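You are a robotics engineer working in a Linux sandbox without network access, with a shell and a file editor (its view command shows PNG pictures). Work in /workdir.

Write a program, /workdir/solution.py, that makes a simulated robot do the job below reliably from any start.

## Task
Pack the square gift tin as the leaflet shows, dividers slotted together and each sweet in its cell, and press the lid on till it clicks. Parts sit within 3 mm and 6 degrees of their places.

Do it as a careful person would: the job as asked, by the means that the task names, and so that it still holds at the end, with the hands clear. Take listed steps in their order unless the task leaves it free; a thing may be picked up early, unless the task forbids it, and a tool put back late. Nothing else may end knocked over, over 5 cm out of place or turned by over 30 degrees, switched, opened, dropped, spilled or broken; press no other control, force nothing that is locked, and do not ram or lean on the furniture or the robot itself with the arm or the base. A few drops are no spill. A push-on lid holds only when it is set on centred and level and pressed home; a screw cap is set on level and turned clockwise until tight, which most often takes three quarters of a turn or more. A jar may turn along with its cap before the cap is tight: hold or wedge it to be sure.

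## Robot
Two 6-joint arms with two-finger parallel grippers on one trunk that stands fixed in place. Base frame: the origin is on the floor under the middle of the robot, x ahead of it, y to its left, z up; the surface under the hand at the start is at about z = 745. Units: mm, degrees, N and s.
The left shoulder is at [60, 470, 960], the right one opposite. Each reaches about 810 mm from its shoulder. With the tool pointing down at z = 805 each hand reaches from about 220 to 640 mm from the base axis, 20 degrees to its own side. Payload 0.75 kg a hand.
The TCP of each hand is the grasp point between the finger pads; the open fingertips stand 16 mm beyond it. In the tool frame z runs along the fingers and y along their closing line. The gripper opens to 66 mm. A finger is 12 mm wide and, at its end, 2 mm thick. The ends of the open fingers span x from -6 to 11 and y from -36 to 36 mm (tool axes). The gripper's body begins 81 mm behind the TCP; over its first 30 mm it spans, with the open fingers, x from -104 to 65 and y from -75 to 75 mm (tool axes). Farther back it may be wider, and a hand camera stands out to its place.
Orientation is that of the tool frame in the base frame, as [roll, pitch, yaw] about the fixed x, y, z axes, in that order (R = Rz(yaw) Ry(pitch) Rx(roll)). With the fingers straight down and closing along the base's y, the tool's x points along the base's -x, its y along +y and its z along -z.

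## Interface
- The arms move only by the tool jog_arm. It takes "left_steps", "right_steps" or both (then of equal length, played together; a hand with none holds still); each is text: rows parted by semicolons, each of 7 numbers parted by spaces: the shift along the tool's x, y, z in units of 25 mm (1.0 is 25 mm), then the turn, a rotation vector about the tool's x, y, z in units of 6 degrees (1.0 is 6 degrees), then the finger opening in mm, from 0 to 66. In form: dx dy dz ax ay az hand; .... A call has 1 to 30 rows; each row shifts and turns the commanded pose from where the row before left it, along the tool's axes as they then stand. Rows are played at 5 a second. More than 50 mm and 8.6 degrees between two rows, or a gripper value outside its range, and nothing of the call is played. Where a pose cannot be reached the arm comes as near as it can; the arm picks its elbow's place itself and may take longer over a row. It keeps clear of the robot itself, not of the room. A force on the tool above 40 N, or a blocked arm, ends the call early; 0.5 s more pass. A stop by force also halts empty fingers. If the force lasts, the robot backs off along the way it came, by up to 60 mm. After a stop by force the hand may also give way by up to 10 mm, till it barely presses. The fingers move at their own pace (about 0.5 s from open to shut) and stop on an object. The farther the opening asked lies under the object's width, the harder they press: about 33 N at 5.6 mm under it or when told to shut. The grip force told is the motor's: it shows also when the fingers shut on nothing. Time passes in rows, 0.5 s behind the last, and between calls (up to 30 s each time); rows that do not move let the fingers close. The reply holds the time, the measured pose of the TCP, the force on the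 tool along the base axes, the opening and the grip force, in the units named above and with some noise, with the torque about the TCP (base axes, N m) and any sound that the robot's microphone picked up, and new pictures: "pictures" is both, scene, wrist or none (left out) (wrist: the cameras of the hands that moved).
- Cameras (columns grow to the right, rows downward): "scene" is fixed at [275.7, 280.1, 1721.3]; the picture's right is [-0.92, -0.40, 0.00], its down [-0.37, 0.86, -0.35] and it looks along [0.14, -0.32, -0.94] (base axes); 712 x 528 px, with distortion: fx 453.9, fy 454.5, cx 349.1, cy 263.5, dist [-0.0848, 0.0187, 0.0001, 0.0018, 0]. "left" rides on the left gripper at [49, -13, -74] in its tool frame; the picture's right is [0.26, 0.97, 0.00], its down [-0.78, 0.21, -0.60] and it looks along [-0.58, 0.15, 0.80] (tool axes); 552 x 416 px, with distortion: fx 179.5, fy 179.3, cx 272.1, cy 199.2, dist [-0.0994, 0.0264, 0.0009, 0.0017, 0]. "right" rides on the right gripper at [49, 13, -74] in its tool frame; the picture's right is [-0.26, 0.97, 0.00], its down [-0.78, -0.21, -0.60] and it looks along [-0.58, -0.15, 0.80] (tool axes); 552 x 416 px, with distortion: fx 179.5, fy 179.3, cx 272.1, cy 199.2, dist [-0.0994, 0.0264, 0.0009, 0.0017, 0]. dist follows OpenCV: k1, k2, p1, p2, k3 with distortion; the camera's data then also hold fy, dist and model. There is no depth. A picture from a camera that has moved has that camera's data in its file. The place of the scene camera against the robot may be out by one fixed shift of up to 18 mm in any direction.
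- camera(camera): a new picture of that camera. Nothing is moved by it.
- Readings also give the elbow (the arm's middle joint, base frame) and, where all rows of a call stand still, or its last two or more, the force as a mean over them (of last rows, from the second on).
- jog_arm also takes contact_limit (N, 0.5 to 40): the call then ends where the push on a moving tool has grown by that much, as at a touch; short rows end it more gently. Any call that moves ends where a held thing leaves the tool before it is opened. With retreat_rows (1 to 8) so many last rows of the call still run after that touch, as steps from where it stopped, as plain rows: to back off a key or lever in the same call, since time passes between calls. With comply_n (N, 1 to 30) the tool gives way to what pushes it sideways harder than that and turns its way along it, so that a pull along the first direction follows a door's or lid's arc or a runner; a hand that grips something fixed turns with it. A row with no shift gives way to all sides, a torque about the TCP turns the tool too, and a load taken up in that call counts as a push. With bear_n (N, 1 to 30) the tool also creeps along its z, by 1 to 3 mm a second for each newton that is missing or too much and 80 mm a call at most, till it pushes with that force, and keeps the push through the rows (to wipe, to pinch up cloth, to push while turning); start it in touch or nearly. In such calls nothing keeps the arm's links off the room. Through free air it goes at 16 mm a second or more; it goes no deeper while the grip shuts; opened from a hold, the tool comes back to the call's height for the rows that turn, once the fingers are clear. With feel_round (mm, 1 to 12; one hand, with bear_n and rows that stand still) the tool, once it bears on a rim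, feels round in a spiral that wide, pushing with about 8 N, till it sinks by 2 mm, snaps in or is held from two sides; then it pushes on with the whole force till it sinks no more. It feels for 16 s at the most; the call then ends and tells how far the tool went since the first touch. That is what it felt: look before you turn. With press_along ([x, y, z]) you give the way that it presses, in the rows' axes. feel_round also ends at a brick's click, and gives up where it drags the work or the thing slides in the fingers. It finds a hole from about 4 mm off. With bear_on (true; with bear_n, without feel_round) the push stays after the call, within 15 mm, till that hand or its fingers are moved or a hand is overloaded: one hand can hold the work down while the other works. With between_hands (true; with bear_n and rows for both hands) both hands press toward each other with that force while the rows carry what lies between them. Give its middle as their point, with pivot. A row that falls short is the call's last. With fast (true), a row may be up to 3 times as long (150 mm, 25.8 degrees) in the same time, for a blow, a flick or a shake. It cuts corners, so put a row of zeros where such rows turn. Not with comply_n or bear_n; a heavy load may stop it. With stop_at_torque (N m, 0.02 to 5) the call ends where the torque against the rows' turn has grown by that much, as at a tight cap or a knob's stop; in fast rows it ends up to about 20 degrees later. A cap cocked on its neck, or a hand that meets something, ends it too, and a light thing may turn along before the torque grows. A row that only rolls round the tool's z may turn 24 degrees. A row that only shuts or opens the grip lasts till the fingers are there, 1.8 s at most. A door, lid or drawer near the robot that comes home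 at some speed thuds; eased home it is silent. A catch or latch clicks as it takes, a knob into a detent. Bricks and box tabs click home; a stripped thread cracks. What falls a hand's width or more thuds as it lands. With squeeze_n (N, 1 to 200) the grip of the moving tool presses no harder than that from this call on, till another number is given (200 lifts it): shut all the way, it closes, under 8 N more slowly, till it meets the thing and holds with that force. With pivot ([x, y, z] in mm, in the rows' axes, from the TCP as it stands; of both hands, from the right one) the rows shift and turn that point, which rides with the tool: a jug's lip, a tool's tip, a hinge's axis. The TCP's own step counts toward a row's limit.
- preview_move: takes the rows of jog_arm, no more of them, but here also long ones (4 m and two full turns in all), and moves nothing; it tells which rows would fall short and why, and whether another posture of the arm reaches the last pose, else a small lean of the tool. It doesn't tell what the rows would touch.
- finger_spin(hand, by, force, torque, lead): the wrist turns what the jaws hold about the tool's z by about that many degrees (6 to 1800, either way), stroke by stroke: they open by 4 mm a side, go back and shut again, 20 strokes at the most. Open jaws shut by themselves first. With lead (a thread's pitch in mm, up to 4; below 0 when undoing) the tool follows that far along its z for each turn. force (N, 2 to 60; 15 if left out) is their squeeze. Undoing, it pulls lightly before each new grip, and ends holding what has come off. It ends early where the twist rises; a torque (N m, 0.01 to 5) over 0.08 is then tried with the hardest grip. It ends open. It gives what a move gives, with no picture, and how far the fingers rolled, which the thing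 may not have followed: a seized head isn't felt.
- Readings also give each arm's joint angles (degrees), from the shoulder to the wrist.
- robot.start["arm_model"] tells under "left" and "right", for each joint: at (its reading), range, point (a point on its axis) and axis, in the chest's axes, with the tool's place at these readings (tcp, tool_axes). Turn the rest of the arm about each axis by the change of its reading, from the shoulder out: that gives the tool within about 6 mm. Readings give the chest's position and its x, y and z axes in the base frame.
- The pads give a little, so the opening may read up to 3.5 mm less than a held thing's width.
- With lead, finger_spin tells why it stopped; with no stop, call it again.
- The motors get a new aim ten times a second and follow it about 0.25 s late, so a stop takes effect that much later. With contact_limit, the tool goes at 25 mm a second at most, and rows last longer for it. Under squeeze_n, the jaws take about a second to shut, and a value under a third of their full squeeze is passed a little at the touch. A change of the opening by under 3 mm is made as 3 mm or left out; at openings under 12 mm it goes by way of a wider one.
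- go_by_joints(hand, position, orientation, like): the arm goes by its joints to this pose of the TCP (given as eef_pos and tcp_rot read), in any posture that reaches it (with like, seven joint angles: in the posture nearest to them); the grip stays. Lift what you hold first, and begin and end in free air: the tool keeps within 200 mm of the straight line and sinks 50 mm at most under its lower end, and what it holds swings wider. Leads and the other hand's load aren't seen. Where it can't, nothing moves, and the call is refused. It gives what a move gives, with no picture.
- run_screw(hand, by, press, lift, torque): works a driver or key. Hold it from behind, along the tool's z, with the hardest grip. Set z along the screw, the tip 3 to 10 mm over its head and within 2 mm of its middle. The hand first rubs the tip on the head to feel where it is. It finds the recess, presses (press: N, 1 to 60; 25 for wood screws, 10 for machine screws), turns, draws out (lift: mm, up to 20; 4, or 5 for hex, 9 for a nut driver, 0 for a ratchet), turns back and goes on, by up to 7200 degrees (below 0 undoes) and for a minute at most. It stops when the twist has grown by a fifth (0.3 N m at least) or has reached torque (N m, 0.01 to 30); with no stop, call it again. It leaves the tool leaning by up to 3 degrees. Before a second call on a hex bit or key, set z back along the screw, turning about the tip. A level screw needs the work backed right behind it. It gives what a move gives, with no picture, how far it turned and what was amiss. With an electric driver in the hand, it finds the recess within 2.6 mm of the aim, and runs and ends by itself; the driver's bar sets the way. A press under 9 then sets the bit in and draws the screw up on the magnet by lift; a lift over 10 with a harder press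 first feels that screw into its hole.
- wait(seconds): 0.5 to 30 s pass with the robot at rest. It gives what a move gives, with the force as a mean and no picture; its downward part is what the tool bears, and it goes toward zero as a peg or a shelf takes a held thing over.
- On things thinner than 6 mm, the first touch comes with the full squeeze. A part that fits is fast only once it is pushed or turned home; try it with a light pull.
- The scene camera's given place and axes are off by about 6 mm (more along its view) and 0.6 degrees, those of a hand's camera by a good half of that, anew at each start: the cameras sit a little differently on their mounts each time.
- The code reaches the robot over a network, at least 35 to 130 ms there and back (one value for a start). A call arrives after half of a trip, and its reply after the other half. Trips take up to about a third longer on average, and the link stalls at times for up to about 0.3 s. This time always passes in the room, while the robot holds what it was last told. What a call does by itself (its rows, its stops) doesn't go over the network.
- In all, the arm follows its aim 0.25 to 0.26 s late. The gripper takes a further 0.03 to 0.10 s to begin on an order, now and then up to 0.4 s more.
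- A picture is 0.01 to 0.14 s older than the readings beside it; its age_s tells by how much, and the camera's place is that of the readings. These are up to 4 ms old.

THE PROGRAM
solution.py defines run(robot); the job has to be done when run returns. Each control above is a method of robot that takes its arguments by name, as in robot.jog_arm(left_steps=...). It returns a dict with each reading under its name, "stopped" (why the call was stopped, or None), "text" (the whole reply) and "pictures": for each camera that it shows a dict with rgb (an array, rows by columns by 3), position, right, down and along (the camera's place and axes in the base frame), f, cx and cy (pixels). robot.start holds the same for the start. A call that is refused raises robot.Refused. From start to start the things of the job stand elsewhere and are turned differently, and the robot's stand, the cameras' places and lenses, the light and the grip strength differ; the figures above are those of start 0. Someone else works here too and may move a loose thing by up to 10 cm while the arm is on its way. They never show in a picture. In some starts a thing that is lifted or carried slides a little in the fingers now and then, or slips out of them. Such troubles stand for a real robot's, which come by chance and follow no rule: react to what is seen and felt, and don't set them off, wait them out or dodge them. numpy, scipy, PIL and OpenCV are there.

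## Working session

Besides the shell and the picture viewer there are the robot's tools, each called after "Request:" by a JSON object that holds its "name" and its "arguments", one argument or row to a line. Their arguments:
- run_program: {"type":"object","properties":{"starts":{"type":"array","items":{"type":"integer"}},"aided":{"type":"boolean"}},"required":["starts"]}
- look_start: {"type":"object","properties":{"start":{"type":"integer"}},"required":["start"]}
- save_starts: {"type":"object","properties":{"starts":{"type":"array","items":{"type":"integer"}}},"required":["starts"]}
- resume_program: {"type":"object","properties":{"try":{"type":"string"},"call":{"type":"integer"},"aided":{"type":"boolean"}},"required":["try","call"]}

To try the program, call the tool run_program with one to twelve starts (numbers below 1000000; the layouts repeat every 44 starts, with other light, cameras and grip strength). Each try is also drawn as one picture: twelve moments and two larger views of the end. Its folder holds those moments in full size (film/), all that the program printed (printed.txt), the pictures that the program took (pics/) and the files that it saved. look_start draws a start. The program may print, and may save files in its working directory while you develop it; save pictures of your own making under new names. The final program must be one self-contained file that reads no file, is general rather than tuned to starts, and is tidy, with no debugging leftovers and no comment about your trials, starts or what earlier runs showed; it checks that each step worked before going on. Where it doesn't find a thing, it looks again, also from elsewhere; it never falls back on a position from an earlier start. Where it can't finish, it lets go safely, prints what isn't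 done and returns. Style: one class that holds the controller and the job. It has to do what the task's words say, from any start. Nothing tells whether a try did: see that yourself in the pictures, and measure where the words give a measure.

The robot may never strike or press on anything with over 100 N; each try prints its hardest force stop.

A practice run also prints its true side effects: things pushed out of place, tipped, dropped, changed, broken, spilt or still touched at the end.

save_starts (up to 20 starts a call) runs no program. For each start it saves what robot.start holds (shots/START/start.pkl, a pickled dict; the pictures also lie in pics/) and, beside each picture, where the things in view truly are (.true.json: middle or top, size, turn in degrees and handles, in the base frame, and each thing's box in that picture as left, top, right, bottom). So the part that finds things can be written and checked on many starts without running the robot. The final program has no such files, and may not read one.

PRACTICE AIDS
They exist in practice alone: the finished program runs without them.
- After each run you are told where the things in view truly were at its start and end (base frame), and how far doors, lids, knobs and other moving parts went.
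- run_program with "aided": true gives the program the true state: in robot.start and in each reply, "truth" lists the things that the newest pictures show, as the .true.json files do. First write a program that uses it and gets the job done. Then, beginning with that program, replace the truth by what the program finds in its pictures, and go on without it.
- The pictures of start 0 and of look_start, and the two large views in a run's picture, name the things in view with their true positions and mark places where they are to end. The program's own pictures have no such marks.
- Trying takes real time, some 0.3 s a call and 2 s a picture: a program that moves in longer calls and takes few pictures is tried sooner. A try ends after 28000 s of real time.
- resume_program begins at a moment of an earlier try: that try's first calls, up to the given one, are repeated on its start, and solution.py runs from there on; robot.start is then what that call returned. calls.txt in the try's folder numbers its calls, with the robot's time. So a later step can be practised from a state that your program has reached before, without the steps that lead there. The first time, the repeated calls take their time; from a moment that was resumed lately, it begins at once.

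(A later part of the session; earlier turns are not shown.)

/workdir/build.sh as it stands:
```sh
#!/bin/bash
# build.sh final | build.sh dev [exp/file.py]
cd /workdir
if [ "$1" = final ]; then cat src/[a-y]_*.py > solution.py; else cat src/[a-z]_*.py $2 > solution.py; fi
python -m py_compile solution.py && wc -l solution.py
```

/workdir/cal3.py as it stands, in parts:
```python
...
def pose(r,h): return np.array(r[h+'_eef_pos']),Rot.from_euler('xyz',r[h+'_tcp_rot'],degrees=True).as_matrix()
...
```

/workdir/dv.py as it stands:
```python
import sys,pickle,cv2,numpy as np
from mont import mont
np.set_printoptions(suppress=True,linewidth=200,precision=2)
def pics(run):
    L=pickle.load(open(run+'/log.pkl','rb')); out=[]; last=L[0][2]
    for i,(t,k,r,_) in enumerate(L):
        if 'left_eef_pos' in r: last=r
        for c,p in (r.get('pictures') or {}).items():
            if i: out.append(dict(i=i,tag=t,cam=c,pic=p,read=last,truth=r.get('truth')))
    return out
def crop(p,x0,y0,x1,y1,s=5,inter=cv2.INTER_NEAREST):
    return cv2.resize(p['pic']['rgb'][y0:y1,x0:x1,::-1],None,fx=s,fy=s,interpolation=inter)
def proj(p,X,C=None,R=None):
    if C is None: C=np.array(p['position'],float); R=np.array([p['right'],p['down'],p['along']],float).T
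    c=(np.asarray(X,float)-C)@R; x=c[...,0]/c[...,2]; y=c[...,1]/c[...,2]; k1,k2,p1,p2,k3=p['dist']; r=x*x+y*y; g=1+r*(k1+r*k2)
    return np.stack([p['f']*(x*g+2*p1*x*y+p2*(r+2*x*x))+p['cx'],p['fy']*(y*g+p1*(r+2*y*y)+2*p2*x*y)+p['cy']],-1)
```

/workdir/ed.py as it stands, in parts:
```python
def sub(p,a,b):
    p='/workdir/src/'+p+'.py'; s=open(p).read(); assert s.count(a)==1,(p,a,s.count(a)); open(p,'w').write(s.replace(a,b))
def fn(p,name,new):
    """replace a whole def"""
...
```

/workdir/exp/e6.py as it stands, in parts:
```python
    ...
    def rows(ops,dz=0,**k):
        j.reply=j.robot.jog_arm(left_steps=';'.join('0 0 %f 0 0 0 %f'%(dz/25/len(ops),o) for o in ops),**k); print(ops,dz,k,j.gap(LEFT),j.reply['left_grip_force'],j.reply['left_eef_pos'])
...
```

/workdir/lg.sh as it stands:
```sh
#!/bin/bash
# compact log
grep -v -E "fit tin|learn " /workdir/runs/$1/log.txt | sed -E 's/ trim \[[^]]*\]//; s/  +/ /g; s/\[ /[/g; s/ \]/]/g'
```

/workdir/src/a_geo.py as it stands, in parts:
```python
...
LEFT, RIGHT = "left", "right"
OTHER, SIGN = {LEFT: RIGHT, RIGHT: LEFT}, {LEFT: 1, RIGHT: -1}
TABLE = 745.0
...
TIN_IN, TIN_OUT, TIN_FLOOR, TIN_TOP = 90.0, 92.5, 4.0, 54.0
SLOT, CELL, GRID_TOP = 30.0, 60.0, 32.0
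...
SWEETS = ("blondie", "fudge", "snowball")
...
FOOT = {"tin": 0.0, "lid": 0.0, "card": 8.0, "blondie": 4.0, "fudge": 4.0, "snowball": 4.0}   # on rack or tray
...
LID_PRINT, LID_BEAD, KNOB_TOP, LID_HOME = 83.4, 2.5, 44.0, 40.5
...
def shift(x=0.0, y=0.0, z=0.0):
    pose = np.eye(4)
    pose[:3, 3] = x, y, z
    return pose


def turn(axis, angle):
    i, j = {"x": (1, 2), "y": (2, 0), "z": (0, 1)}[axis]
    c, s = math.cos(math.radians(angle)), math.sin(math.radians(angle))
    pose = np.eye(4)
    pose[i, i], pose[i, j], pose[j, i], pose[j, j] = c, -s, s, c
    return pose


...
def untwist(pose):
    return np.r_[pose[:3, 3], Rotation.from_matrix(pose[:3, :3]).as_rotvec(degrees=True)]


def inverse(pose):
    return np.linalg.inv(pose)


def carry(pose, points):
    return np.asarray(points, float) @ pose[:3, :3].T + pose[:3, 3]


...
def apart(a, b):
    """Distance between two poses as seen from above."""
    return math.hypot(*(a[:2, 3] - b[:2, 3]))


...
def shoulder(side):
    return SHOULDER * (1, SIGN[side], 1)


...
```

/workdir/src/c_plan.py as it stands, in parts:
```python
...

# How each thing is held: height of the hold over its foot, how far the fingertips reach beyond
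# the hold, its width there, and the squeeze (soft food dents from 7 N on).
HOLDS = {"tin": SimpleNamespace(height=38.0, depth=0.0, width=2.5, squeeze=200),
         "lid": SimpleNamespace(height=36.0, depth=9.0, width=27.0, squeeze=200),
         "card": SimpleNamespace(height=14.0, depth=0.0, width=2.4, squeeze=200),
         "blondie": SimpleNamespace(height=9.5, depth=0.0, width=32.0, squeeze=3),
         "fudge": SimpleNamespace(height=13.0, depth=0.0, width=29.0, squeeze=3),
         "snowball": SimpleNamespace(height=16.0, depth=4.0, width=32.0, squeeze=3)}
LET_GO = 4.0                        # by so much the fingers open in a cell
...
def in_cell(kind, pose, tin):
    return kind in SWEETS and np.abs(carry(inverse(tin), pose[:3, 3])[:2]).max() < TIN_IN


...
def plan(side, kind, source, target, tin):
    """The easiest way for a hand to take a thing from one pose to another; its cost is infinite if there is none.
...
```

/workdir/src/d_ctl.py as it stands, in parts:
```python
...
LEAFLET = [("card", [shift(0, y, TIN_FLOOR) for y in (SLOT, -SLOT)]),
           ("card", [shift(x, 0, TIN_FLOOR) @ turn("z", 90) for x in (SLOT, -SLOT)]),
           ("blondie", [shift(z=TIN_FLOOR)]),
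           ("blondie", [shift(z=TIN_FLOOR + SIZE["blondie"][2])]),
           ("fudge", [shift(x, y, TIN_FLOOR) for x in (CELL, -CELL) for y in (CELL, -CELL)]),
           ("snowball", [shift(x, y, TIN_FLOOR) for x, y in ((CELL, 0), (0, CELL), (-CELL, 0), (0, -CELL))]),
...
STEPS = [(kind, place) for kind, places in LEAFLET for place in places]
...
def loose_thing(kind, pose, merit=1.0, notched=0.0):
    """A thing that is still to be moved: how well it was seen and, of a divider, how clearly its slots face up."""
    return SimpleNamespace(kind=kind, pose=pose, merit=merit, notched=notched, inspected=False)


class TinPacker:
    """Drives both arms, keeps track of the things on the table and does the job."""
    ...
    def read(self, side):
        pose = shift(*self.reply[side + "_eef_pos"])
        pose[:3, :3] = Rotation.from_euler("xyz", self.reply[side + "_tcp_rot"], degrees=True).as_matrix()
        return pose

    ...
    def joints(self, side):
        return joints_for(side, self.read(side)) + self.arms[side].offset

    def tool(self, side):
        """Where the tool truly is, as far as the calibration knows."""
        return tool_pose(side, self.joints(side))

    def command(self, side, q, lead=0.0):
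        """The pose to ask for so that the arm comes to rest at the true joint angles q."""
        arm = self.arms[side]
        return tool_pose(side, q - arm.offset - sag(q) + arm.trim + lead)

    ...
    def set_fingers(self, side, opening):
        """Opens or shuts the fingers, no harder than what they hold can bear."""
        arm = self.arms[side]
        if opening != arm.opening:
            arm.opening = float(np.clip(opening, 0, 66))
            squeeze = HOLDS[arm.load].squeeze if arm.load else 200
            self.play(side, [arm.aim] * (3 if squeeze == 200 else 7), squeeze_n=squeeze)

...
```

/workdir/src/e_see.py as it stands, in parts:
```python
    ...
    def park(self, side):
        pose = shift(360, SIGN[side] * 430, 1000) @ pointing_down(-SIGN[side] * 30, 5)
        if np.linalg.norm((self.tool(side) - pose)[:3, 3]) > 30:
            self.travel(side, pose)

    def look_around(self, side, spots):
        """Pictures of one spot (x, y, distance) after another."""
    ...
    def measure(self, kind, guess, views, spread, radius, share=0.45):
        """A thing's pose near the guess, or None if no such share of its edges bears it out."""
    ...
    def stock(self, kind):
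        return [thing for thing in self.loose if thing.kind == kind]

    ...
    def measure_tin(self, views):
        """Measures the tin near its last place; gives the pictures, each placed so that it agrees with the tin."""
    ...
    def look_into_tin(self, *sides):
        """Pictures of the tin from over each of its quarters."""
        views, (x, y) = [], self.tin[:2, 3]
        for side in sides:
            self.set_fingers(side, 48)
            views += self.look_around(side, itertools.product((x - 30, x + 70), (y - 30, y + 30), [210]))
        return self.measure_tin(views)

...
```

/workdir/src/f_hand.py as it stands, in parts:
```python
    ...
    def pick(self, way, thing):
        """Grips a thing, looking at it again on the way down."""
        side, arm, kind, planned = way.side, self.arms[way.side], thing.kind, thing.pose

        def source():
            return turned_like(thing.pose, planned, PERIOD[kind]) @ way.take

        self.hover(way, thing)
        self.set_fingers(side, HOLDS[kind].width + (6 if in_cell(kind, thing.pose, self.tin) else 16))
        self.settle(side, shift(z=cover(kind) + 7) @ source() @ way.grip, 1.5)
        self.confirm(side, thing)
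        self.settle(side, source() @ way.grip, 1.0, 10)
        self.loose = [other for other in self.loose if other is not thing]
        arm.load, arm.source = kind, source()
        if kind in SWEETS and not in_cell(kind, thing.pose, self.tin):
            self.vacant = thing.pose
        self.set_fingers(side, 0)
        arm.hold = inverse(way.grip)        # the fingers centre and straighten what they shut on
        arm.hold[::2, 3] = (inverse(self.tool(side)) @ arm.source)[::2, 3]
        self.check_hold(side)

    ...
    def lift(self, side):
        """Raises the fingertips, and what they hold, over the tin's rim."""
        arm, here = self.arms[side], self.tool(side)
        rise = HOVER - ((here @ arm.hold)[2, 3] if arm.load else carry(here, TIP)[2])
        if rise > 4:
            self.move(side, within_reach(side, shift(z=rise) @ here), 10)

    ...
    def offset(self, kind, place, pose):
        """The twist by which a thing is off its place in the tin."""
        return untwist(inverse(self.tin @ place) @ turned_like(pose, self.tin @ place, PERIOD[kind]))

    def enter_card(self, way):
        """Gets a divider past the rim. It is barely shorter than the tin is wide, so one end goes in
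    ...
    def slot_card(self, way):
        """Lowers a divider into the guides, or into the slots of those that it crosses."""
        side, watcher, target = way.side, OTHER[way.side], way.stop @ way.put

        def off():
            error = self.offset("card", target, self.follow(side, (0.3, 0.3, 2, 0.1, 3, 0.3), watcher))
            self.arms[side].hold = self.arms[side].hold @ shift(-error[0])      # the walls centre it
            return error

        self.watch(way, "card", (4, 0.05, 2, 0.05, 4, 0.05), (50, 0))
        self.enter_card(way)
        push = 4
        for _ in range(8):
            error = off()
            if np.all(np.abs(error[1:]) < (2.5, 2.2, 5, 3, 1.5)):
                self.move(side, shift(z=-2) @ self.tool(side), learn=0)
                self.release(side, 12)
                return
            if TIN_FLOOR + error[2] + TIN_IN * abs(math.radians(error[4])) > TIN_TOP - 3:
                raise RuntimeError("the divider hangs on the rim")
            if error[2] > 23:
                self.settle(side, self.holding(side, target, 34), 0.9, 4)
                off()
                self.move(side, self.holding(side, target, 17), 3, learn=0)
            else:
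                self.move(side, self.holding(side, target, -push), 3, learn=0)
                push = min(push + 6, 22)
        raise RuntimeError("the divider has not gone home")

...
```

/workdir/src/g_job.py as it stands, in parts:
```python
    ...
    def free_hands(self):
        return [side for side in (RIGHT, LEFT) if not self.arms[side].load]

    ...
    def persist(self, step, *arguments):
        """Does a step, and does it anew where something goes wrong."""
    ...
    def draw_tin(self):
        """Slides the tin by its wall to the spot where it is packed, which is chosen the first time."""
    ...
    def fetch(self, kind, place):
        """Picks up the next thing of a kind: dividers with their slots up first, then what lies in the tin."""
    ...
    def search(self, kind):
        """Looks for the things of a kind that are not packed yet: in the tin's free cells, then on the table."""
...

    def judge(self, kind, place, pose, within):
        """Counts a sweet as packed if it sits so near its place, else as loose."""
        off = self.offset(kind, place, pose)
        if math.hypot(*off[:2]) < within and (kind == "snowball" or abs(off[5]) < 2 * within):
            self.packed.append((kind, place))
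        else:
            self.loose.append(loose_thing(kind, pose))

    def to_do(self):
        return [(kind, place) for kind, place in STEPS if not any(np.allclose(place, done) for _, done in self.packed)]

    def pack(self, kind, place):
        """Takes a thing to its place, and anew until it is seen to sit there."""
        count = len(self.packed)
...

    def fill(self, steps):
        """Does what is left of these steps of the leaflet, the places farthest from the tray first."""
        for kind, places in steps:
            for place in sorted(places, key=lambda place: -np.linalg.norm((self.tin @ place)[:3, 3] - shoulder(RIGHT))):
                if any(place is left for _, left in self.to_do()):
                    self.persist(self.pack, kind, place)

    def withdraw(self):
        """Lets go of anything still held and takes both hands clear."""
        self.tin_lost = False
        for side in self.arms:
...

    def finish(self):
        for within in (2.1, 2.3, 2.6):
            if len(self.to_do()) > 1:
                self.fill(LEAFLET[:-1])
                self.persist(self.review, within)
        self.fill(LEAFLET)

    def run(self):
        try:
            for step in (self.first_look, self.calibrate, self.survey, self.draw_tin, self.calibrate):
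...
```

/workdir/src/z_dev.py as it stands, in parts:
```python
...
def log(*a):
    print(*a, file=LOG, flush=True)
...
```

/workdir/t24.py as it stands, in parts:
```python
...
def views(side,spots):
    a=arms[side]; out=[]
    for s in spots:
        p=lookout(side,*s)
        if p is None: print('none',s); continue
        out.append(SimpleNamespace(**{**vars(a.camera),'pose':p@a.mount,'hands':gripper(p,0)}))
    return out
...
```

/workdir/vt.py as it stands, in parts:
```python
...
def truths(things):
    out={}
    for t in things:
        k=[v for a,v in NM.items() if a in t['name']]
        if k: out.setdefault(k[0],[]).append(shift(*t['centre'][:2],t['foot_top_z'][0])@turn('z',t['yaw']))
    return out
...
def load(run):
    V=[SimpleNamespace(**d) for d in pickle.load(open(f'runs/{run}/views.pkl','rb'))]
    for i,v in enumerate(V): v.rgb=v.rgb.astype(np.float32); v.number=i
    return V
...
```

```bash
cd /workdir && for s in 57 92 88; do echo == $s; ./lg.sh 026_start$s | grep -E "PICK.*blondie|OFFSET blondie" | cut -c1-110 | paste - - | sed -E 's/PICK //; s/blondie//g; s/OFFSET//g; s/notch 0.00//g; s/ +/ /g' | cut -c1-170; done; ./lg.sh 026_start57 | awk '/PICK.*blondie/{n++} n==2' | cut -c1-140 | head -40
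```

```text
== 57
 right [545. -173.] [0. 0.] cost 10.9 lean 16 roll 0 0 yaw 60 turn -90 	 [0. 0. 4.] [0.59 1.18 -0.14 -0.09 -0.03 0.31]
 left [320. 106.] [0. 0.] cost 3.0 lean 0 roll 0 0 yaw -89 turn -90 	 [0. 0. 4.] [0.17 -1.55 -0.22 0.08 -0.03 -0.97]
 left [320. 108.] [0. 0.] cost 2.6 lean 0 roll 0 0 yaw -90 turn -90 	 [0. 0. 4.] [0.12 -0.61 -0.3 0.12 -0.04 -1.03]
 right [332. -185.] [0. 0.] cost 6.8 lean 16 roll 0 0 yaw 75 turn -90 	 [0. 0. 22.] [-0.1 -4.78 0.03 0.07 0.02 -0.67]
 left [321. 112.] [0. 0.] cost 0.7 lean 0 roll 0 0 yaw -90 turn -90 	 [0. 0. 22.] [1.37 -0.8 -0.14 0.05 0.02 2.75]
 left [319. 107.] [0. 0.] cost 0.7 lean 0 roll 0 0 yaw -86 turn -90 	 [0. 0. 22.] [0.78 -1.58 0.06 0.01 -0.01 0.85]
 left [320. 108.] [0. 0.] cost 0.7 lean 0 roll 0 0 yaw -88 turn -90 	 [0. 0. 22.] [0.3 -2.56 0.27 0.01 -0.03 1.27]
 left [320. 109.] [0. 0.] cost 0.7 lean 0 roll 0 0 yaw -88 turn -90 	 [0. 0. 22.] [0.2 -1.13 -0.19 0.04 -0.03 0.46]
 [0. 0. 4.] [-0.03 -1.72 0.8 0.07 -0.03 -0.67]	 [0. 0. 22.] [0.16 -2.7 0.92 -0.04 0.13 0.27]
 left [321. 106.] [0. 0.] cost 0.7 lean 0 roll 0 0 yaw -88 turn 0 	 [0. 0. 22.] [-0.05 -1.49 0.21 0. -0.03 0.03]
 left [321. 105.] [0. 0.] cost 0.7 lean 0 roll 0 0 yaw -89 turn 0 	 [0. 0. 22.] [0.33 -1.27 -0.03 0.01 -0.02 0.62]
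 [0. 0. 4.] [-0.06 -1.22 0.73 0.03 -0.02 -0.41]	 [0. 0. 22.] [0.12 -1.68 0.95 -0.04 0.11 0.75]
== 92
 right [630. -202.] [0. 0.] cost 15.3 lean 20 roll 0 0 yaw 68 turn 90 	 [0. 0. 4.] [-0.37 -1.73 0.02 0.15 -0.11 -2.06]
 left [415. 47.] [0. 0.] cost 4.3 lean 4 roll 0 0 yaw -90 turn 90 	 [0. 0. 4.] [-1.12 1.24 -0.27 -0.12 0.05 -1.24]
 left [413. 50.] [0. 0.] cost 6.1 lean 4 roll 0 0 yaw -89 turn 90 	 [0. 0. 4.] [-0.54 2.35 -0.02 -0.22 -0. -1.22]
 left [414. 51.] [0. 0.] cost 4.5 lean 4 roll 0 0 yaw -89 turn 90 	 [0. 0. 4.] [-1.33 2.03 0.24 -0.09 -0.02 -1.28]
 left [413. 51.] [0. 0.] cost 6.1 lean 4 roll 0 0 yaw -89 turn 90 	 [0. 0. 4.] [-1.05 2.43 -0.1 -0.14 -0. -1.54]
 left [414. 51.] [0. 0.] cost 5.6 lean 4 roll 0 0 yaw -89 turn 90 	 [0. 0. 4.] [-0.63 0.79 -0.07 -0.18 0.03 -1.66]
 right [420. -241.] [0. 0.] cost 7.1 lean 20 roll 0 0 yaw -8 turn -180 	 [0. 0. 22.] [0.36 -0.37 0.3 -0.01 0.03 0.33]
 [0. 0. 4.] [0.25 1.45 0.38 -0.04 -0.01 -1.97]	 [0. 0. 22.] [1.09 0.52 0.81 0.02 -0.17 -0.38]
 [0. 0. 4.] [0.31 1.36 0.38 -0.04 -0.01 -1.84]	 [0. 0. 22.] [1.29 0.39 0.91 0.02 -0.19 -0.34]
== 88
 right [539. -258.] [0. 0.] cost 2.3 lean 0 roll 0 0 yaw -11 turn 0 	 [0. 0. 4.] [0.98 0.24 0.14 -0.07 0.01 0.63]
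 right [338. -333.] [0. 0.] cost 1.3 lean 4 roll 0 0 yaw 2 turn -90 	 [0. 0. 22.] [-0.58 -1.68 0.3 -0.01 0.03 1.02]
 left [338. 3.] [0. 0.] cost 1.7 lean 4 roll 0 0 yaw -91 turn -90 	 [0. 0. 22.] [0.59 -1.89 0.24 0.01 0.04 0.01]
 left [337. 2.] [0. 0.] cost 1.7 lean 4 roll 0 0 yaw -92 turn -90 	 [0. 0. 22.] [1.27 -1.98 -0.36 0.09 -0.03 1.1]
 left [336. 2.] [0. 0.] cost 1.7 lean 4 roll 0 0 yaw -91 turn -90 	 [0. 0. 22.] [-0.24 -2.09 0.02 0.06 0.02 0.47]
 left [338. 2.] [0. 0.] cost 1.7 lean 4 roll 0 0 yaw -92 turn -90 	 [0. 0. 22.] [0.26 1.39 0.08 0.08 0.01 -0.41]
 [0. 0. 4.] [0.74 -0.12 0.15 -0.01 -0.01 -0.15]	 [0. 0. 22.] [-0.43 1.31 0.58 0.03 0. -0.52]
 PICK left blondie [320. 106.] [0. 0.] cost 3.0 lean 0 roll 0 0 yaw -89 turn -90 notch 0.00
 #313 move r [321.6 108.2 845.] miss [0. 0.4 0.9] F [3.0, 6.6, 0.9] gap 35.4
 #314 move r [360. -430. 1000.] miss [0.7 0.4 0.7] F [1.8, 0.1, 0.2] gap 35.4
 #315 fingers l (48,) {} 47.4 0.1
 #316 move l [320.3 106. 845.] miss [0.4 -0.2 -0.8] F [-0.8, 0.8, -0.7] gap 47.4
 #317 move l [320.3 106. 803.] miss [0.1 -0.2 -0.6] F [-0.3, 0.7, -0.2] gap 47.4
 fit blondie [110] at [320.2 105.8 748.6] 90.4 d [-0.2 0.1 -0.3 0. 0.1 -0.5] n 68 0.82
 #319 fingers l (38.0,) {} 37.5 0.1
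 #320 move l [320.2 105.8 773.6] miss [0.7 -0.6 0.1] F [-0.6, 1.7, -0.3] gap 37.5
 fit blondie [111] at [320.1 105.8 748.7] 90.6 d [0.1 0.1 0. 0. 0.1 0.2] n 62 0.75
 #322 move l [320.1 105.8 758.2] miss [0.2 0.5 0.1] F [-0.7, 0.3, -0.7] gap 37.5
 #323 fingers l (0,) {} 31.5 4.2
 #324 move l [320.5 106. 824.9] miss [0.2 0.1 -0.1] F [0.0, -0.2, -0.4] gap 31.5
 #325 move l [320.8 107.3 825.] miss [-0.6 0.1 -0.5] F [-0.2, 0.5, -1.2] gap 31.5
 fit blondie [112] at [320.4 105.9 814.4] -88.9 d [1.4 0.2 -0.3 0.3 -3.8 0.5] n 59 1.00
 follow blondie in tin [0.28 0.31 69.29] [0.3 -3.72 90.32] tip [-0.89 -0.09 10.23]
 #327 move l [320.6 107.1 797.3] miss [1.2 0.4 0.7] F [1.2, 1.0, -0.7] gap 31.5
 fit blondie [113] at [322. 106.5 787.5] -89.0 d [0.1 0.1 -0.3 0.2 -0.1 0.1] n 57 0.97
 follow blondie in tin [-1.35 0.18 42.4] [0.2 -0.14 90.28] tip [-0.96 -0.17 10.54]
 #329 move l [320.5 107.6 764.4] miss [0.9 -0. -0.3] F [-0.5, 0.6, -0.2] gap 31.5
 #330 move l [320.5 107.6 760.4] miss [0.3 0.6 0.7] F [-0.9, 1.5, -0.2] gap 31.5
 #331 fingers l (35.5,) {} 33.9 0.0
 #332 move l [321. 107.6 815.] miss [0.1 -0.5 -0.3] F [-0.6, 0.4, -0.3] gap 33.9
 fit blondie [114] at [320.4 107.9 749.] 89.7 d [1.2 0.2 -0.1 0. 0.1 -1.] n 68 0.82
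 OFFSET blondie [0. 0. 4.] [0.17 -1.55 -0.22 0.08 -0.03 -0.97]
```

```bash
cd /workdir && cat > /tmp/pk.py <<'E'
import re,glob,numpy as np
R=[]
for f in sorted(glob.glob('runs/02[3-6]*/log.txt')):
    L=open(f).read().split('\n')
    for i,l in enumerate(L):
        m=re.match(r'\s+PICK (\w+) (blondie|fudge|snowball) \[\s*(\S+)\s+(\S+)\s*\].*lean (\S+) .*yaw (\S+)',l)
        if not m: continue
        j=i+1; st=0; mv=[]; op=None
        while j<len(L) and not ('fingers' in L[j] and '(0,)' in L[j]) and 'TROUBLE' not in L[j]:
            if 'fingers' in L[j]: op=float(re.search(r'\((?:np.float64\()?([\d.]+)',L[j])[1])
            if ' fit ' in L[j]: mv=[]
            if ' move ' in L[j]: mv.append([float(x) for x in re.search(r'miss \[([^]]*)\]',L[j])[1].split()]+[float(x) for x in re.search(r'F \[([^]]*)\]',L[j])[1].split(',')])
            j+=1
        if j>=len(L) or 'TROUBLE' in L[j] or not mv: continue
        a=np.radians(float(m[6])); mv=np.array(mv)
        R.append((f.split('/')[1],re.search(r'#(\d+)',L[j])[1],m[2],op>42,-np.sin(a)*mv[0,0]+np.cos(a)*mv[0,1],np.cos(a)*mv[0,0]+np.sin(a)*mv[0,1],mv[0,2],len(mv),mv[-1,2],mv[:,5].max()))
for tray in (True,False):
    A=np.array([r[4:] for r in R if r[3]==tray]); print(tray,len(A),'sd',A.std(0).round(2),'max',np.abs(A).max(0).round(1), np.percentile(np.abs(A[:,0]),[90,99]).round(1))
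    for r in sorted([r for r in R if r[3]==tray],key=lambda r:-r[6])[:6]: print('  ',r[:3],np.round(r[4:],1))
E
python /tmp/pk.py
cat > /tmp/reach.py <<'E'
from vt import *
exec(open('src/c_plan.py').read())
tin=shift(340,0,TABLE)
for kind,side,pl in (('lid',LEFT,shift(z=LID_HOME)),('fudge',RIGHT,shift(0,-60,4)),('snowball',RIGHT,shift(0,-60,4)),('blondie',RIGHT,shift(0,0,4))):
  for yaw in (0,45):
    b=-10 if side==LEFT else 25
    print(kind,yaw,[(r,round(plan(side,kind,shift(*shoulder(side)[:2],TABLE+FOOT[kind])@turn('z',b)@shift(r)@turn('z',yaw),tin@pl,tin).cost,0)) for r in (600,640,660,680,700,720,740)])
E
PYTHONPATH=.:$PYTHONPATH python /tmp/reach.py | sed 's/np.float64//g'
```

```text
True 483 sd [0.71 0.93 1.07 1.14 0.66 0.6 ] max [3.5 4.2 8.4 8.  2.  2.5] [1.1 1.9]
   ('024_start54', '299', 'blondie') [1.2 2.2 8.4 3.  1.6 1.7]
   ('023_start12', '306', 'blondie') [ 1.  -0.1  4.5  2.   0.1  1. ]
   ('025_start48', '294', 'blondie') [-0.1  0.3  3.8  5.  -0.9  0.4]
   ('025_start62', '302', 'blondie') [ 1.2  1.6  3.   2.  -0.6 -0.7]
   ('026_start75', '648', 'snowball') [ 1.   0.7  2.9  2.   0.6 -0.6]
   ('026_start92', '460', 'fudge') [ 1.2  0.3  2.9  2.  -1.4 -0.5]
False 185 sd [0.62 0.7  0.9  1.28 0.66 0.86] max [2.3 2.  3.2 7.  2.  4.1] [1.1 1.7]
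   ('024_start47', '506', 'fudge') [2.3 0.5 3.2 6.  2.  4.1]
   ('025_start64', '422', 'fudge') [0.4 0.3 2.8 3.  1.4 1.3]
   ('023_start12', '329', 'blondie') [0.3 0.3 2.5 2.  0.  0.1]
   ('026_start69', '341', 'blondie') [-0.7 -0.2  2.3  4.   0.1  0.3]
   ('023_start28', '537', 'snowball') [-0.5  1.2  2.   2.   1.2 -0.7]
   ('024_start53', '578', 'snowball') [0.1 1.  2.  3.  1.1 0.3]
lid 0 [(600, (3.0)), (640, (7.0)), (660, (9.0)), (680, (13.0)), (700, (17.0)), (720, (24.0)), (740, inf)]
lid 45 [(600, (3.0)), (640, (7.0)), (660, (9.0)), (680, (13.0)), (700, (17.0)), (720, (24.0)), (740, inf)]
fudge 0 [(600, (7.0)), (640, (14.0)), (660, (21.0)), (680, (35.0)), (700, (69.0)), (720, inf), (740, inf)]
fudge 45 [(600, (4.0)), (640, (12.0)), (660, (28.0)), (680, inf), (700, inf), (720, inf), (740, inf)]
snowball 0 [(600, (3.0)), (640, (8.0)), (660, (13.0)), (680, (20.0)), (700, inf), (720, inf), (740, inf)]
snowball 45 [(600, (3.0)), (640, (8.0)), (660, (13.0)), (680, (20.0)), (700, inf), (720, inf), (740, inf)]
blondie 0 [(600, (5.0)), (640, (11.0)), (660, (17.0)), (680, (25.0)), (700, inf), (720, inf), (740, inf)]
blondie 45 [(600, (6.0)), (640, (19.0)), (660, inf), (680, inf), (700, inf), (720, inf), (740, inf)]
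```

```bash
cd /workdir
cat > /tmp/cr.py <<'E'
from vt import *
import glob
from multiprocessing import Pool
exec(''.join(open('src/%s.py'%n).read() for n in ('c_plan','d_ctl','e_see','f_hand','g_job')))
np.set_printoptions(precision=1,suppress=True,linewidth=200)
def one(run):
    V=load(run); vs=[v for v in V if len({f[0] for f in v.fits if f[0] in SWEETS})==3][:8]
    j=TinPacker.__new__(TinPacker); j.loose=[]; j.packed=list(STEPS); j.arms={}
    j.tin=vs[0].pose@vs[0].fits[0][1]; vs=j.measure_tin(vs); out=[]
    for kind,place in STEPS[:4]:
        j.packed=[e for e in STEPS if e[1] is not place]
        for dz in (0,-6):
            s=j.measure(kind,j.tin@place@shift(z=dz),vs,(0.3,1,5,2,2,0.5),10,0)
            out.append(np.r_[dz,j.offset(kind,place,s.pose),s.count,s.share*100])
    return out
with Pool(8) as p: R=np.array(p.map(one,[r.split('/')[1] for r in sorted(glob.glob('runs/02[56]*'))]))
for k in range(8): print(R[:,k].mean(0),R[:,k].std(0),np.abs(R[:,k]).max(0)[1:7],R[:,k].min(0)[-2:])
E
nproc; PYTHONPATH=.:$PYTHONPATH python /tmp/cr.py
```

```text
2
Still running in the background as job /tmp/bash_jobs.1000/f70a95e3d3dd (pid 10236).
```

```bash
cd /workdir && ps aux --sort=-%cpu | head -8 | cut -c1-150; free -m; kill -- -$(cat /tmp/bash_jobs.1000/f70a95e3d3dd/pid); df -h /workdir | tail -1; du -sh runs
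```

```text
USER       PID %CPU %MEM    VSZ   RSS TTY      STAT START   TIME COMMAND
root         1  0.9  0.3  66488 14212 ?        S<Ll 01:14   3:56 /process_api --firecracker-init --addr 0.0.0.0:2024 --max-ws-buffer-size 32768 --bloc
root     10307  0.3  0.0      0     0 ?        I    07:52   0:00 [kdamond.0]
               total        used        free      shared  buff/cache   available
Mem:            3984        1083        2189          13         960        2901
Swap:              0           0           0
/dev/vda        252G   26G   56G  32% /
24G	runs
```

```bash
cd /workdir && python - <<'E'
s=open('/tmp/cr.py').read()
s=s.replace("with Pool(8) as p: R=np.array(p.map(one,[r.split('/')[1] for r in sorted(glob.glob('runs/02[56]*'))]))","R=np.array([one(r.split('/')[1]) for r in sorted(glob.glob('runs/02[56]*'))])")
open('/tmp/cr.py','w').write(s)
E
time PYTHONPATH=.:$PYTHONPATH timeout 500 python /tmp/cr.py
```

```text
Traceback (most recent call last):
  File "/tmp/cr.py", line 16, in <module>
    R=np.array([one(r.split('/')[1]) for r in sorted(glob.glob('runs/02[56]*'))])
                ~~~^^^^^^^^^^^^^^^^^
  File "/tmp/cr.py", line 9, in one
    j.tin=vs[0].pose@vs[0].fits[0][1]; vs=j.measure_tin(vs); out=[]
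                                          ~~~~~~~~~~~~~^^^^
  File "<string>", line 581, in measure_tin
RuntimeError: the tin is not where it was

real	0m1.705s
user	0m0.946s
sys	0m0.670s
```

```bash
cd /workdir && sed -i 's/list(STEPS)/list(STEPS[:-1])/; s/for e in STEPS if/for e in STEPS[:-1] if/' /tmp/cr.py; time PYTHONPATH=.:$PYTHONPATH timeout 500 python /tmp/cr.py
```

```text
[  0.    0.    0.1  -0.7   0.1   0.   -0.  361.5  69.6] [ 0.   0.1  0.4  0.5  0.7  0.4  0.1 48.2  7.9] [0.3 0.9 1.8 1.3 0.7 0.3] [281.   57.5]
[ -6.    0.    0.1  -0.7   0.1   0.   -0.  361.6  69.6] [ 0.   0.1  0.4  0.5  0.7  0.4  0.1 48.2  7.8] [0.3 0.9 1.9 1.3 0.7 0.3] [278.   57.8]
[  0.   -0.   -0.1  -1.3  -0.4   0.1  -0.  380.5  66.3] [ 0.   0.2  0.3  1.   0.5  0.5  0.1 39.1  5.3] [0.4 1.  3.4 1.8 1.1 0.4] [284.   57.5]
[ -6.   -0.   -0.1  -1.4  -0.4   0.1  -0.  378.5  66.1] [ 0.   0.2  0.3  1.   0.5  0.5  0.1 38.7  5.3] [0.4 1.  3.4 1.8 1.  0.4] [285.   57.7]
[  0.   -0.    0.1  -1.3   0.   -0.    0.2 453.7  81.5] [ 0.   0.2  0.4  0.8  1.2  0.4  0.7 53.2  8.6] [0.6 1.  2.7 3.4 1.1 1.6] [321.   57.5]
[ -6.   -0.    0.1  -1.3   0.   -0.    0.2 453.7  81.5] [ 0.   0.2  0.4  0.8  1.2  0.4  0.7 53.4  8.6] [0.6 1.  2.8 3.4 1.1 1.6] [320.   57.3]
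[  0.    0.    0.2  -0.9   0.1  -0.1   0.2 476.7  86.1] [ 0.   0.2  0.6  0.9  1.1  0.3  0.6 40.4  5.8] [0.6 1.4 3.2 3.  0.6 1.3] [421.   72.9]
[ -6.    0.    0.2  -0.9   0.1  -0.1   0.2 477.   86.1] [ 0.   0.2  0.6  0.9  1.1  0.3  0.6 40.5  5.7] [0.6 1.4 3.2 3.  0.6 1.3] [419.   73.1]
real	1m15.699s
user	1m53.084s
sys	0m10.427s
```

```bash
cd /workdir && cat > /tmp/co.py <<'E'
import re,glob,numpy as np
R={}
for f in sorted(glob.glob('runs/02[3-6]*/log.txt')):
    prev=None; cur=None
    for l in open(f):
        m=re.match(r'\s+PICK (\w+) (blondie|fudge|snowball) \[\s*(\S+)\s+(\S+)\s*\] (\[[^]]*\])',l)
        if m: cur=(m[1],m[2],m[5],float(m[4]))
        m=re.match(r'\s+OFFSET (\w+) \[[^]]*\] \[([^]]*)\]',l)
        if m and cur:
            o=np.array([float(x) for x in m[2].split()])[:2]
            if np.abs(o).max()>20: prev=cur=None; continue
            if prev and prev[0][1:3]==cur[1:3] and np.linalg.norm(prev[1])>1.25 and cur[3]>-110:
                R.setdefault((cur[1],prev[0][0]==cur[0],prev[2]),[]).append(np.r_[np.clip(prev[1],-2,2),o]); again=True
            else: again=False; R.setdefault((cur[1],'first',0),[]).append(np.r_[1,1,o])
            prev=(cur,o,again); cur=None
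for k,a in sorted(R.items(),key=str):
    a=np.array(a); g=(a[:,:2]*a[:,2:]).sum()/(a[:,:2]**2).sum()
    print(k,len(a),'gain %.2f'%g,'median before %.2f after %.2f'%(np.median(np.linalg.norm(a[:,2:],axis=1)),np.median(np.linalg.norm(a[:,2:]-.5*a[:,:2],axis=1))))
E
python /tmp/co.py
```

```text
('blondie', 'first', 0) 109 gain -0.17 median before 1.16 after 1.48
('blondie', False, False) 29 gain -0.14 median before 1.36 after 1.60
('blondie', True, False) 17 gain 0.14 median before 0.62 after 0.68
('blondie', True, True) 22 gain 0.40 median before 1.48 after 1.41
('fudge', 'first', 0) 202 gain -0.05 median before 1.12 after 1.29
('fudge', False, False) 11 gain 0.02 median before 1.39 after 1.44
('fudge', True, False) 11 gain 0.41 median before 1.37 after 0.69
('fudge', True, True) 3 gain 0.46 median before 0.95 after 0.64
('snowball', 'first', 0) 188 gain -0.05 median before 0.92 after 1.15
('snowball', False, False) 20 gain 0.09 median before 1.07 after 1.23
('snowball', True, False) 4 gain 0.43 median before 1.49 after 0.81
```

```bash
cd /workdir && cat > /tmp/dm.py <<'E'
from vt import *
import glob
for run in ('022_start14','022_start21','022_start8','022_start23'):
    V=pickle.load(open('runs/%s/views.pkl'%run,'rb')); out=[]
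    for v in V:
        for t in v['truth'] or []:
            if 'dish' in t['name'] and (not out or np.linalg.norm(np.subtract(out[-1][0],t['centre']))>4): out.append((t['centre'],t['yaw'],t['size']))
    print(run,out)
R=[]
for f in glob.glob('shots/*/pics/000_scene.true.json'):
    T=truths(json.load(open(f))['things'])
    if 'blondie' in T: R.append(round(max(apart(p,shift(*shoulder(RIGHT))) for k in SWEETS for p in T.get(k,[]))))
print(sorted(R))
E
PYTHONPATH=.:$PYTHONPATH python /tmp/dm.py; cat ed.py exp/unstack.py
```

```text
022_start14 [([448.0, -253.0, 750.0], -106.0, [200.0, 270.0, 10.0]), ([451.0, -263.0, 750.0], -103.0, [200.0, 270.0, 10.0]), ([453.0, -268.0, 750.0], -102.0, [200.0, 270.0, 10.0]), ([455.0, -276.0, 750.0], -100.0, [200.0, 270.0, 10.0])]
022_start21 []
022_start8 [([488.0, -239.0, 750.0], -99.0, [200.0, 270.0, 10.0])]
022_start23 []
[507, 535, 535, 537, 543, 548, 553, 561, 563, 569, 574, 579, 582, 583, 589, 589, 591, 610, 610, 614, 624, 628, 646, 668]
def sub(p,a,b):
    p='/workdir/src/'+p+'.py'; s=open(p).read(); assert s.count(a)==1,(p,a,s.count(a)); open(p,'w').write(s.replace(a,b))
def fn(p,name,new):
    """replace a whole def"""
    import re
    p='/workdir/src/'+p+'.py'; L=open(p).read().split('\n')
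    i=[k for k,l in enumerate(L) if re.match(r'( {4})?def %s\('%name,l)]; assert len(i)==1,(name,i); i=i[0]
    ind=len(L[i])-len(L[i].lstrip()); j=i+1
    while j<len(L) and (not L[j].strip() or len(L[j])-len(L[j].lstrip())>ind): j+=1
    k=j
    while not L[j-1].strip(): j-=1
    open(p,'w').write('\n'.join(L[:i]+(new.strip('\n').split('\n')+L[j:] if new else L[k:])))
class Dev2(Dev):
    forced = False
    def judge(s, kind, place, pose, within):
        first = kind == "blondie" and place[2, 3] < 10 and abs(within - 2.1) < 1e-6 and len(s.packed) > 8
        if first and not s.forced and int(s.robot.start["left_eef_pos"][0]) % 3 == 0:
            s.forced = True; within = 0; print("forced unstack")
        super().judge(kind, place, pose, within)
Dev = Dev2
```

```bash
cd /workdir && cp -r src src_026 && cat > /tmp/e1.py <<'E'
from ed import *
sub('f_hand','(6 if in_cell(kind, thing.pose, self.tin) else 16))','(6 if in_cell(kind, thing.pose, self.tin) else HOLDS[kind].room))')
sub('c_plan','''# How each thing is held: height of the hold over its foot, how far the fingertips reach beyond
# the hold, its width there, and the squeeze (soft food dents from 7 N on).
HOLDS = {"tin": SimpleNamespace(height=38.0, depth=0.0, width=2.5, squeeze=200),
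         "lid": SimpleNamespace(height=36.0, depth=9.0, width=27.0, squeeze=200),
         "card": SimpleNamespace(height=14.0, depth=0.0, width=2.4, squeeze=200),
         "blondie": SimpleNamespace(height=9.5, depth=0.0, width=32.0, squeeze=3),
         "fudge": SimpleNamespace(height=13.0, depth=0.0, width=29.0, squeeze=3),
         "snowball": SimpleNamespace(height=16.0, depth=4.0, width=32.0, squeeze=3)}''','''# How each thing is held: height of the hold over its foot, how far the fingertips reach beyond the
# hold, its width there, how much wider the fingers come down, and the squeeze (soft food dents from 7 N on).
HOLDS = {"tin": SimpleNamespace(height=38.0, depth=0.0, width=2.5, room=16.0, squeeze=200),
         "lid": SimpleNamespace(height=36.0, depth=9.0, width=27.0, room=16.0, squeeze=200),
         "card": SimpleNamespace(height=14.0, depth=0.0, width=2.4, room=16.0, squeeze=200),
         "blondie": SimpleNamespace(height=9.5, depth=0.0, width=32.0, room=10.0, squeeze=3),
         "fudge": SimpleNamespace(height=13.0, depth=0.0, width=29.0, room=10.0, squeeze=3),
         "snowball": SimpleNamespace(height=16.0, depth=4.0, width=32.0, room=11.0, squeeze=3)}''')
E
PYTHONPATH=.:$PYTHONPATH python /tmp/e1.py; ./lg.sh 024_start54 | grep -B14 -A2 "#299 fingers" | cut -c1-150;  ./lg.sh 023_start12 | grep -B8 "#306 fingers" | cut -c1-150
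```

```text
 #286 move l [407.9 -8.2 845.] miss [0.6 -0.7 -0.1] F [2.7, -5.5, -0.2] gap 13.6
 #287 move l [360. 430. 1000.] miss [-2.2 1.6 -1.8] F [0.0, -0.2, -1.4] gap 13.6
 #288 fingers r (48,) {} 47.6 0.1
 #289 move r [674.7 -208.6 845.] miss [-2.2 -2.2 -1.4] F [-1.5, -1.2, -1.6] gap 47.6
 #290 move r [674.7 -208.6 803.1] miss [-2.8 0.3 -8.] F [10.2, 5.0, -1.2] gap 47.6
 fit blondie [106] at [677.8 -208.3 748.2] -2.9 d [3.1 0.2 -0.9 0. 0. -4.7] n 66 1.00
 #291 fingers r (48.0,) {} 47.6 0.1
 #292 move r [677.8 -208.3 773.2] miss [-2.5 -1.1 -3.] F [-3.4, -3.2, -0.7] gap 47.6
 #293 move r [677.8 -208.3 773.2] miss [-2.1 -0.8 -0.9] F [-2.5, -0.2, -1.1] gap 47.6
 #294 move r [677.8 -208.3 773.2] miss [-1. 0.2 -0.6] F [-1.6, 0.1, -0.9] gap 47.6
 fit blondie [107] at [677.8 -208.7 747.4] -3.5 d [0.1 -0.4 -0.8 0. 0. -0.5] n 66 1.00
 #296 move r [677.8 -208.7 756.9] miss [2.2 1.3 8.4] F [-10.1, -4.5, 1.7] gap 47.6
 #297 move r [677.8 -208.7 756.9] miss [-1.5 -0.3 -1.9] F [-5.0, -2.7, -0.1] gap 47.6
 #298 move r [677.8 -208.7 756.9] miss [0.2 0.3 1.6] F [-6.7, -3.5, 1.1] gap 47.6
 #299 fingers r (0,) {} 31.3 4.0
 #300 move r [678.8 -208.7 827.] miss [-0.1 -0.4 -3.] F [4.5, 2.0, -0.7] gap 31.3
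 #301 move r [568.6 -209.1 824.] miss [2.4 0.7 -0.2] F [4.4, 2.2, -0.5] gap 31.3
 #299 move r [615. -192.6 845.] miss [1.8 -1.5 0.8] F [1.7, 1.0, 0.2] gap 47.7
 #300 move r [615. -192.6 802.7] miss [0.3 0.1 -2.5] F [0.3, 0.4, -1.2] gap 47.7
 fit blondie [104] at [615.7 -193.1 748.3] 77.9 d [-0.4 -0.8 -0.4 -0. -0. 0.8] n 66 1.00
 #301 fingers r (48.0,) {} 47.7 0.1
 #302 move r [615.7 -193.1 773.3] miss [-0.9 -0.2 1.2] F [1.1, 0.6, -1.3] gap 47.7
 fit blondie [105] at [616.1 -193.5 748.1] 78.1 d [-0.2 -0.5 -0.2 0. 0. 0.2] n 66 1.00
 #304 move r [616.1 -193.5 757.6] miss [0.1 1. 4.5] F [-6.9, -4.7, 1.0] gap 47.7
 #305 move r [616.1 -193.5 757.6] miss [0.2 0.8 0.1] F [-5.1, -2.2, 0.1] gap 47.7
 #306 fingers r (0,) {} 31.4 3.9
```

```bash
cd /workdir && cat > /tmp/e2.py <<'E'
from ed import *
fn('g_job','judge','''
    def judge(self, kind, place, pose, within):
        """Counts a thing as packed if it sits so near its place, else as loose; a divider can only ride up."""
        off = self.offset(kind, place, pose)
        if kind == "card":
            home = off[2] + TIN_IN * abs(math.radians(off[4])) < 2 * within
        else:
            home = math.hypot(*off[:2]) < within and (kind == "snowball" or abs(off[5]) < 2 * within)
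        if home:
            self.packed.append((kind, place))
        else:
            self.loose.append(loose_thing(kind, pose))
''')
fn('g_job','review','''
    def review(self, newest, within):
        """Looks whether all that is packed sits in its place, the newest kind of thing so near to it."""
        views = self.look_into_tin(RIGHT, LEFT)
        for kind, place in sorted(self.packed, key=lambda entry: entry[1][2, 3]):
            self.packed = [entry for entry in self.packed if entry[1] is not place]
            spread, share = ((0.3, 1, 5, 2, 2, 0.5), 0.3) if kind == "card" else ((3, 3, 0.3, 0.3, 0.3, 4), 0.45)
            seen = self.measure(kind, self.tin @ place, views, spread, 14, share)
            if seen and not (kind == "blondie" and self.stock(kind)):       # not one that lies on a loose one
                self.judge(kind, place, seen.pose, within if kind == newest else 2.6)
            else:
                self.loose.append(loose_thing(kind, seen.pose if seen else self.tin @ place))
''')
fn('g_job','fill','''
    def fill(self, steps):
        """Does what is left of these steps of the leaflet, far places first; tells whether anything was left."""
        count = len(self.packed)
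        for kind, places in steps:
            for place in sorted(places, key=lambda place: -apart(self.tin @ place, shift(*shoulder(RIGHT)))):
                if any(place is left for _, left in self.to_do()):
                    self.persist(self.pack, kind, place)
        return len(self.packed) > count
''')
fn('g_job','finish','''
    def finish(self):
        """Follows the leaflet; after each kind of sweet it looks the whole tin over and mends what is amiss."""
        for count in (4, 5, 6):
            for within in (2.1, 2.3, 2.6):
                if self.fill(LEAFLET[:count]):
                    self.persist(self.review, LEAFLET[count - 1][0], within)
        self.fill(LEAFLET)
''')
sub('f_hand','''        self.enter_card(way)
        push''','''        if not inside(self.tool(side) @ self.arms[side].hold, self.tin, GRID_TOP):
            self.enter_card(way)
        push''')
fn('c_plan','in_cell','''
def inside(pose, tin, height=math.inf):
    """Whether a pose lies within the tin's walls and under that height."""
    return np.all(np.abs(carry(inverse(tin), pose[:3, 3])) < (TIN_IN, TIN_IN, height))


def in_cell(kind, pose, tin):
    return kind in SWEETS and inside(pose, tin)
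''')
E
PYTHONPATH=.:$PYTHONPATH python /tmp/e2.py
cat > exp/dropper.py <<'E'
class Dropper(Dev):
    armed = False
    def bring(s, side, target):
        if not s.armed: return super().bring(side, target)
        s.lift(side); s.carrying = True
        try: super().bring(side, target)
        finally: s.carrying = False
    carrying = False
    def play(s, side, aims, **k):
        arm = s.arms[side]
        if not (s.carrying and s.armed and arm.load and len(aims) > 5) or (len(aims) <= 9 and s.rng.random() < 0.7 and apart(aims[-1], s.tin) > 130):
            return super().play(side, aims, **k)
        s.armed = False; n = int(s.rng.integers(1, min(len(aims) - 2, 27))); rows = []
        for i, aim in enumerate(aims[:n + 2]):
            step = untwist(inverse(arm.aim) @ aim) / (25, 25, 25, 6, 6, 6); arm.aim = aim
            rows.append(" ".join(f"{v:.5f}" for v in (*step, 0 if i < n - 1 else HOLDS[arm.load].width + 10)))
        s.reply = s.robot.jog_arm(**{side + "_steps": "; ".join(rows)})
        s.reply = s.robot.jog_arm(**{side + "_steps": "; ".join(["0 0 0 0 0 0 0"] * 6)})
        print("#%d DROP" % s.robot.n, arm.load); log("DROP", arm.load, (s.tool(side) @ arm.hold)[:3, 3])
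        arm.aim, arm.goal, arm.lost_aim = s.command(side, s.joints(side)), s.tool(side), True
        raise RuntimeError("dropped")
Dev = Dropper
E
cat exp/dropper.py > exp/drop1.py; cat >> exp/drop1.py <<'E'
def main(j):
    j.rng = np.random.default_rng(int(j.robot.start["left_eef_pos"][0] * 10))
    for step in (j.first_look, j.calibrate, j.survey, j.draw_tin, j.calibrate): j.persist(step)
    j.fill(LEAFLET[:2]); j.persist(j.search, "snowball"); drops = []
    def one(kind, place):
        j.draw_tin()
        if len(j.free_hands()) == 2: j.fetch(kind, place)
        side = j.way.side; j.armed = True; j.park(OTHER[side])
        try: j.bring(side, j.way.stop @ j.way.put)
        except RuntimeError: pass
        spot = j.tool(side) @ j.arms[side].hold; j.arms[side].load = None; j.armed = False
        j.set_fingers(side, 48); x, y = spot[:2, 3]
        views = list(j.look_around(side, itertools.product((x - 30, x + 70), (y - 40, y + 40), [330 if kind == "lid" else 210])))
        drops.append(dict(kind=kind, spot=spot, views=[v.number for v in views], tin=j.tin, loose=[(t.kind, t.pose) for t in j.loose], packed=list(j.packed)))
        pickle.dump(drops, open("drops.pkl", "wb"))
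    for i, (kind, place) in enumerate(STEPS[4:]):
        try:
            if kind == "lid" or j.rng.random() < 0.7 or (i == 1 and len(j.packed) == 4): j.persist(one, kind, place)
            else: j.persist(j.pack, kind, place)
        except RuntimeError as e: print("gave up", kind, e)
E
./build.sh dev exp/drop1.py
```

```text
1787 solution.py
```

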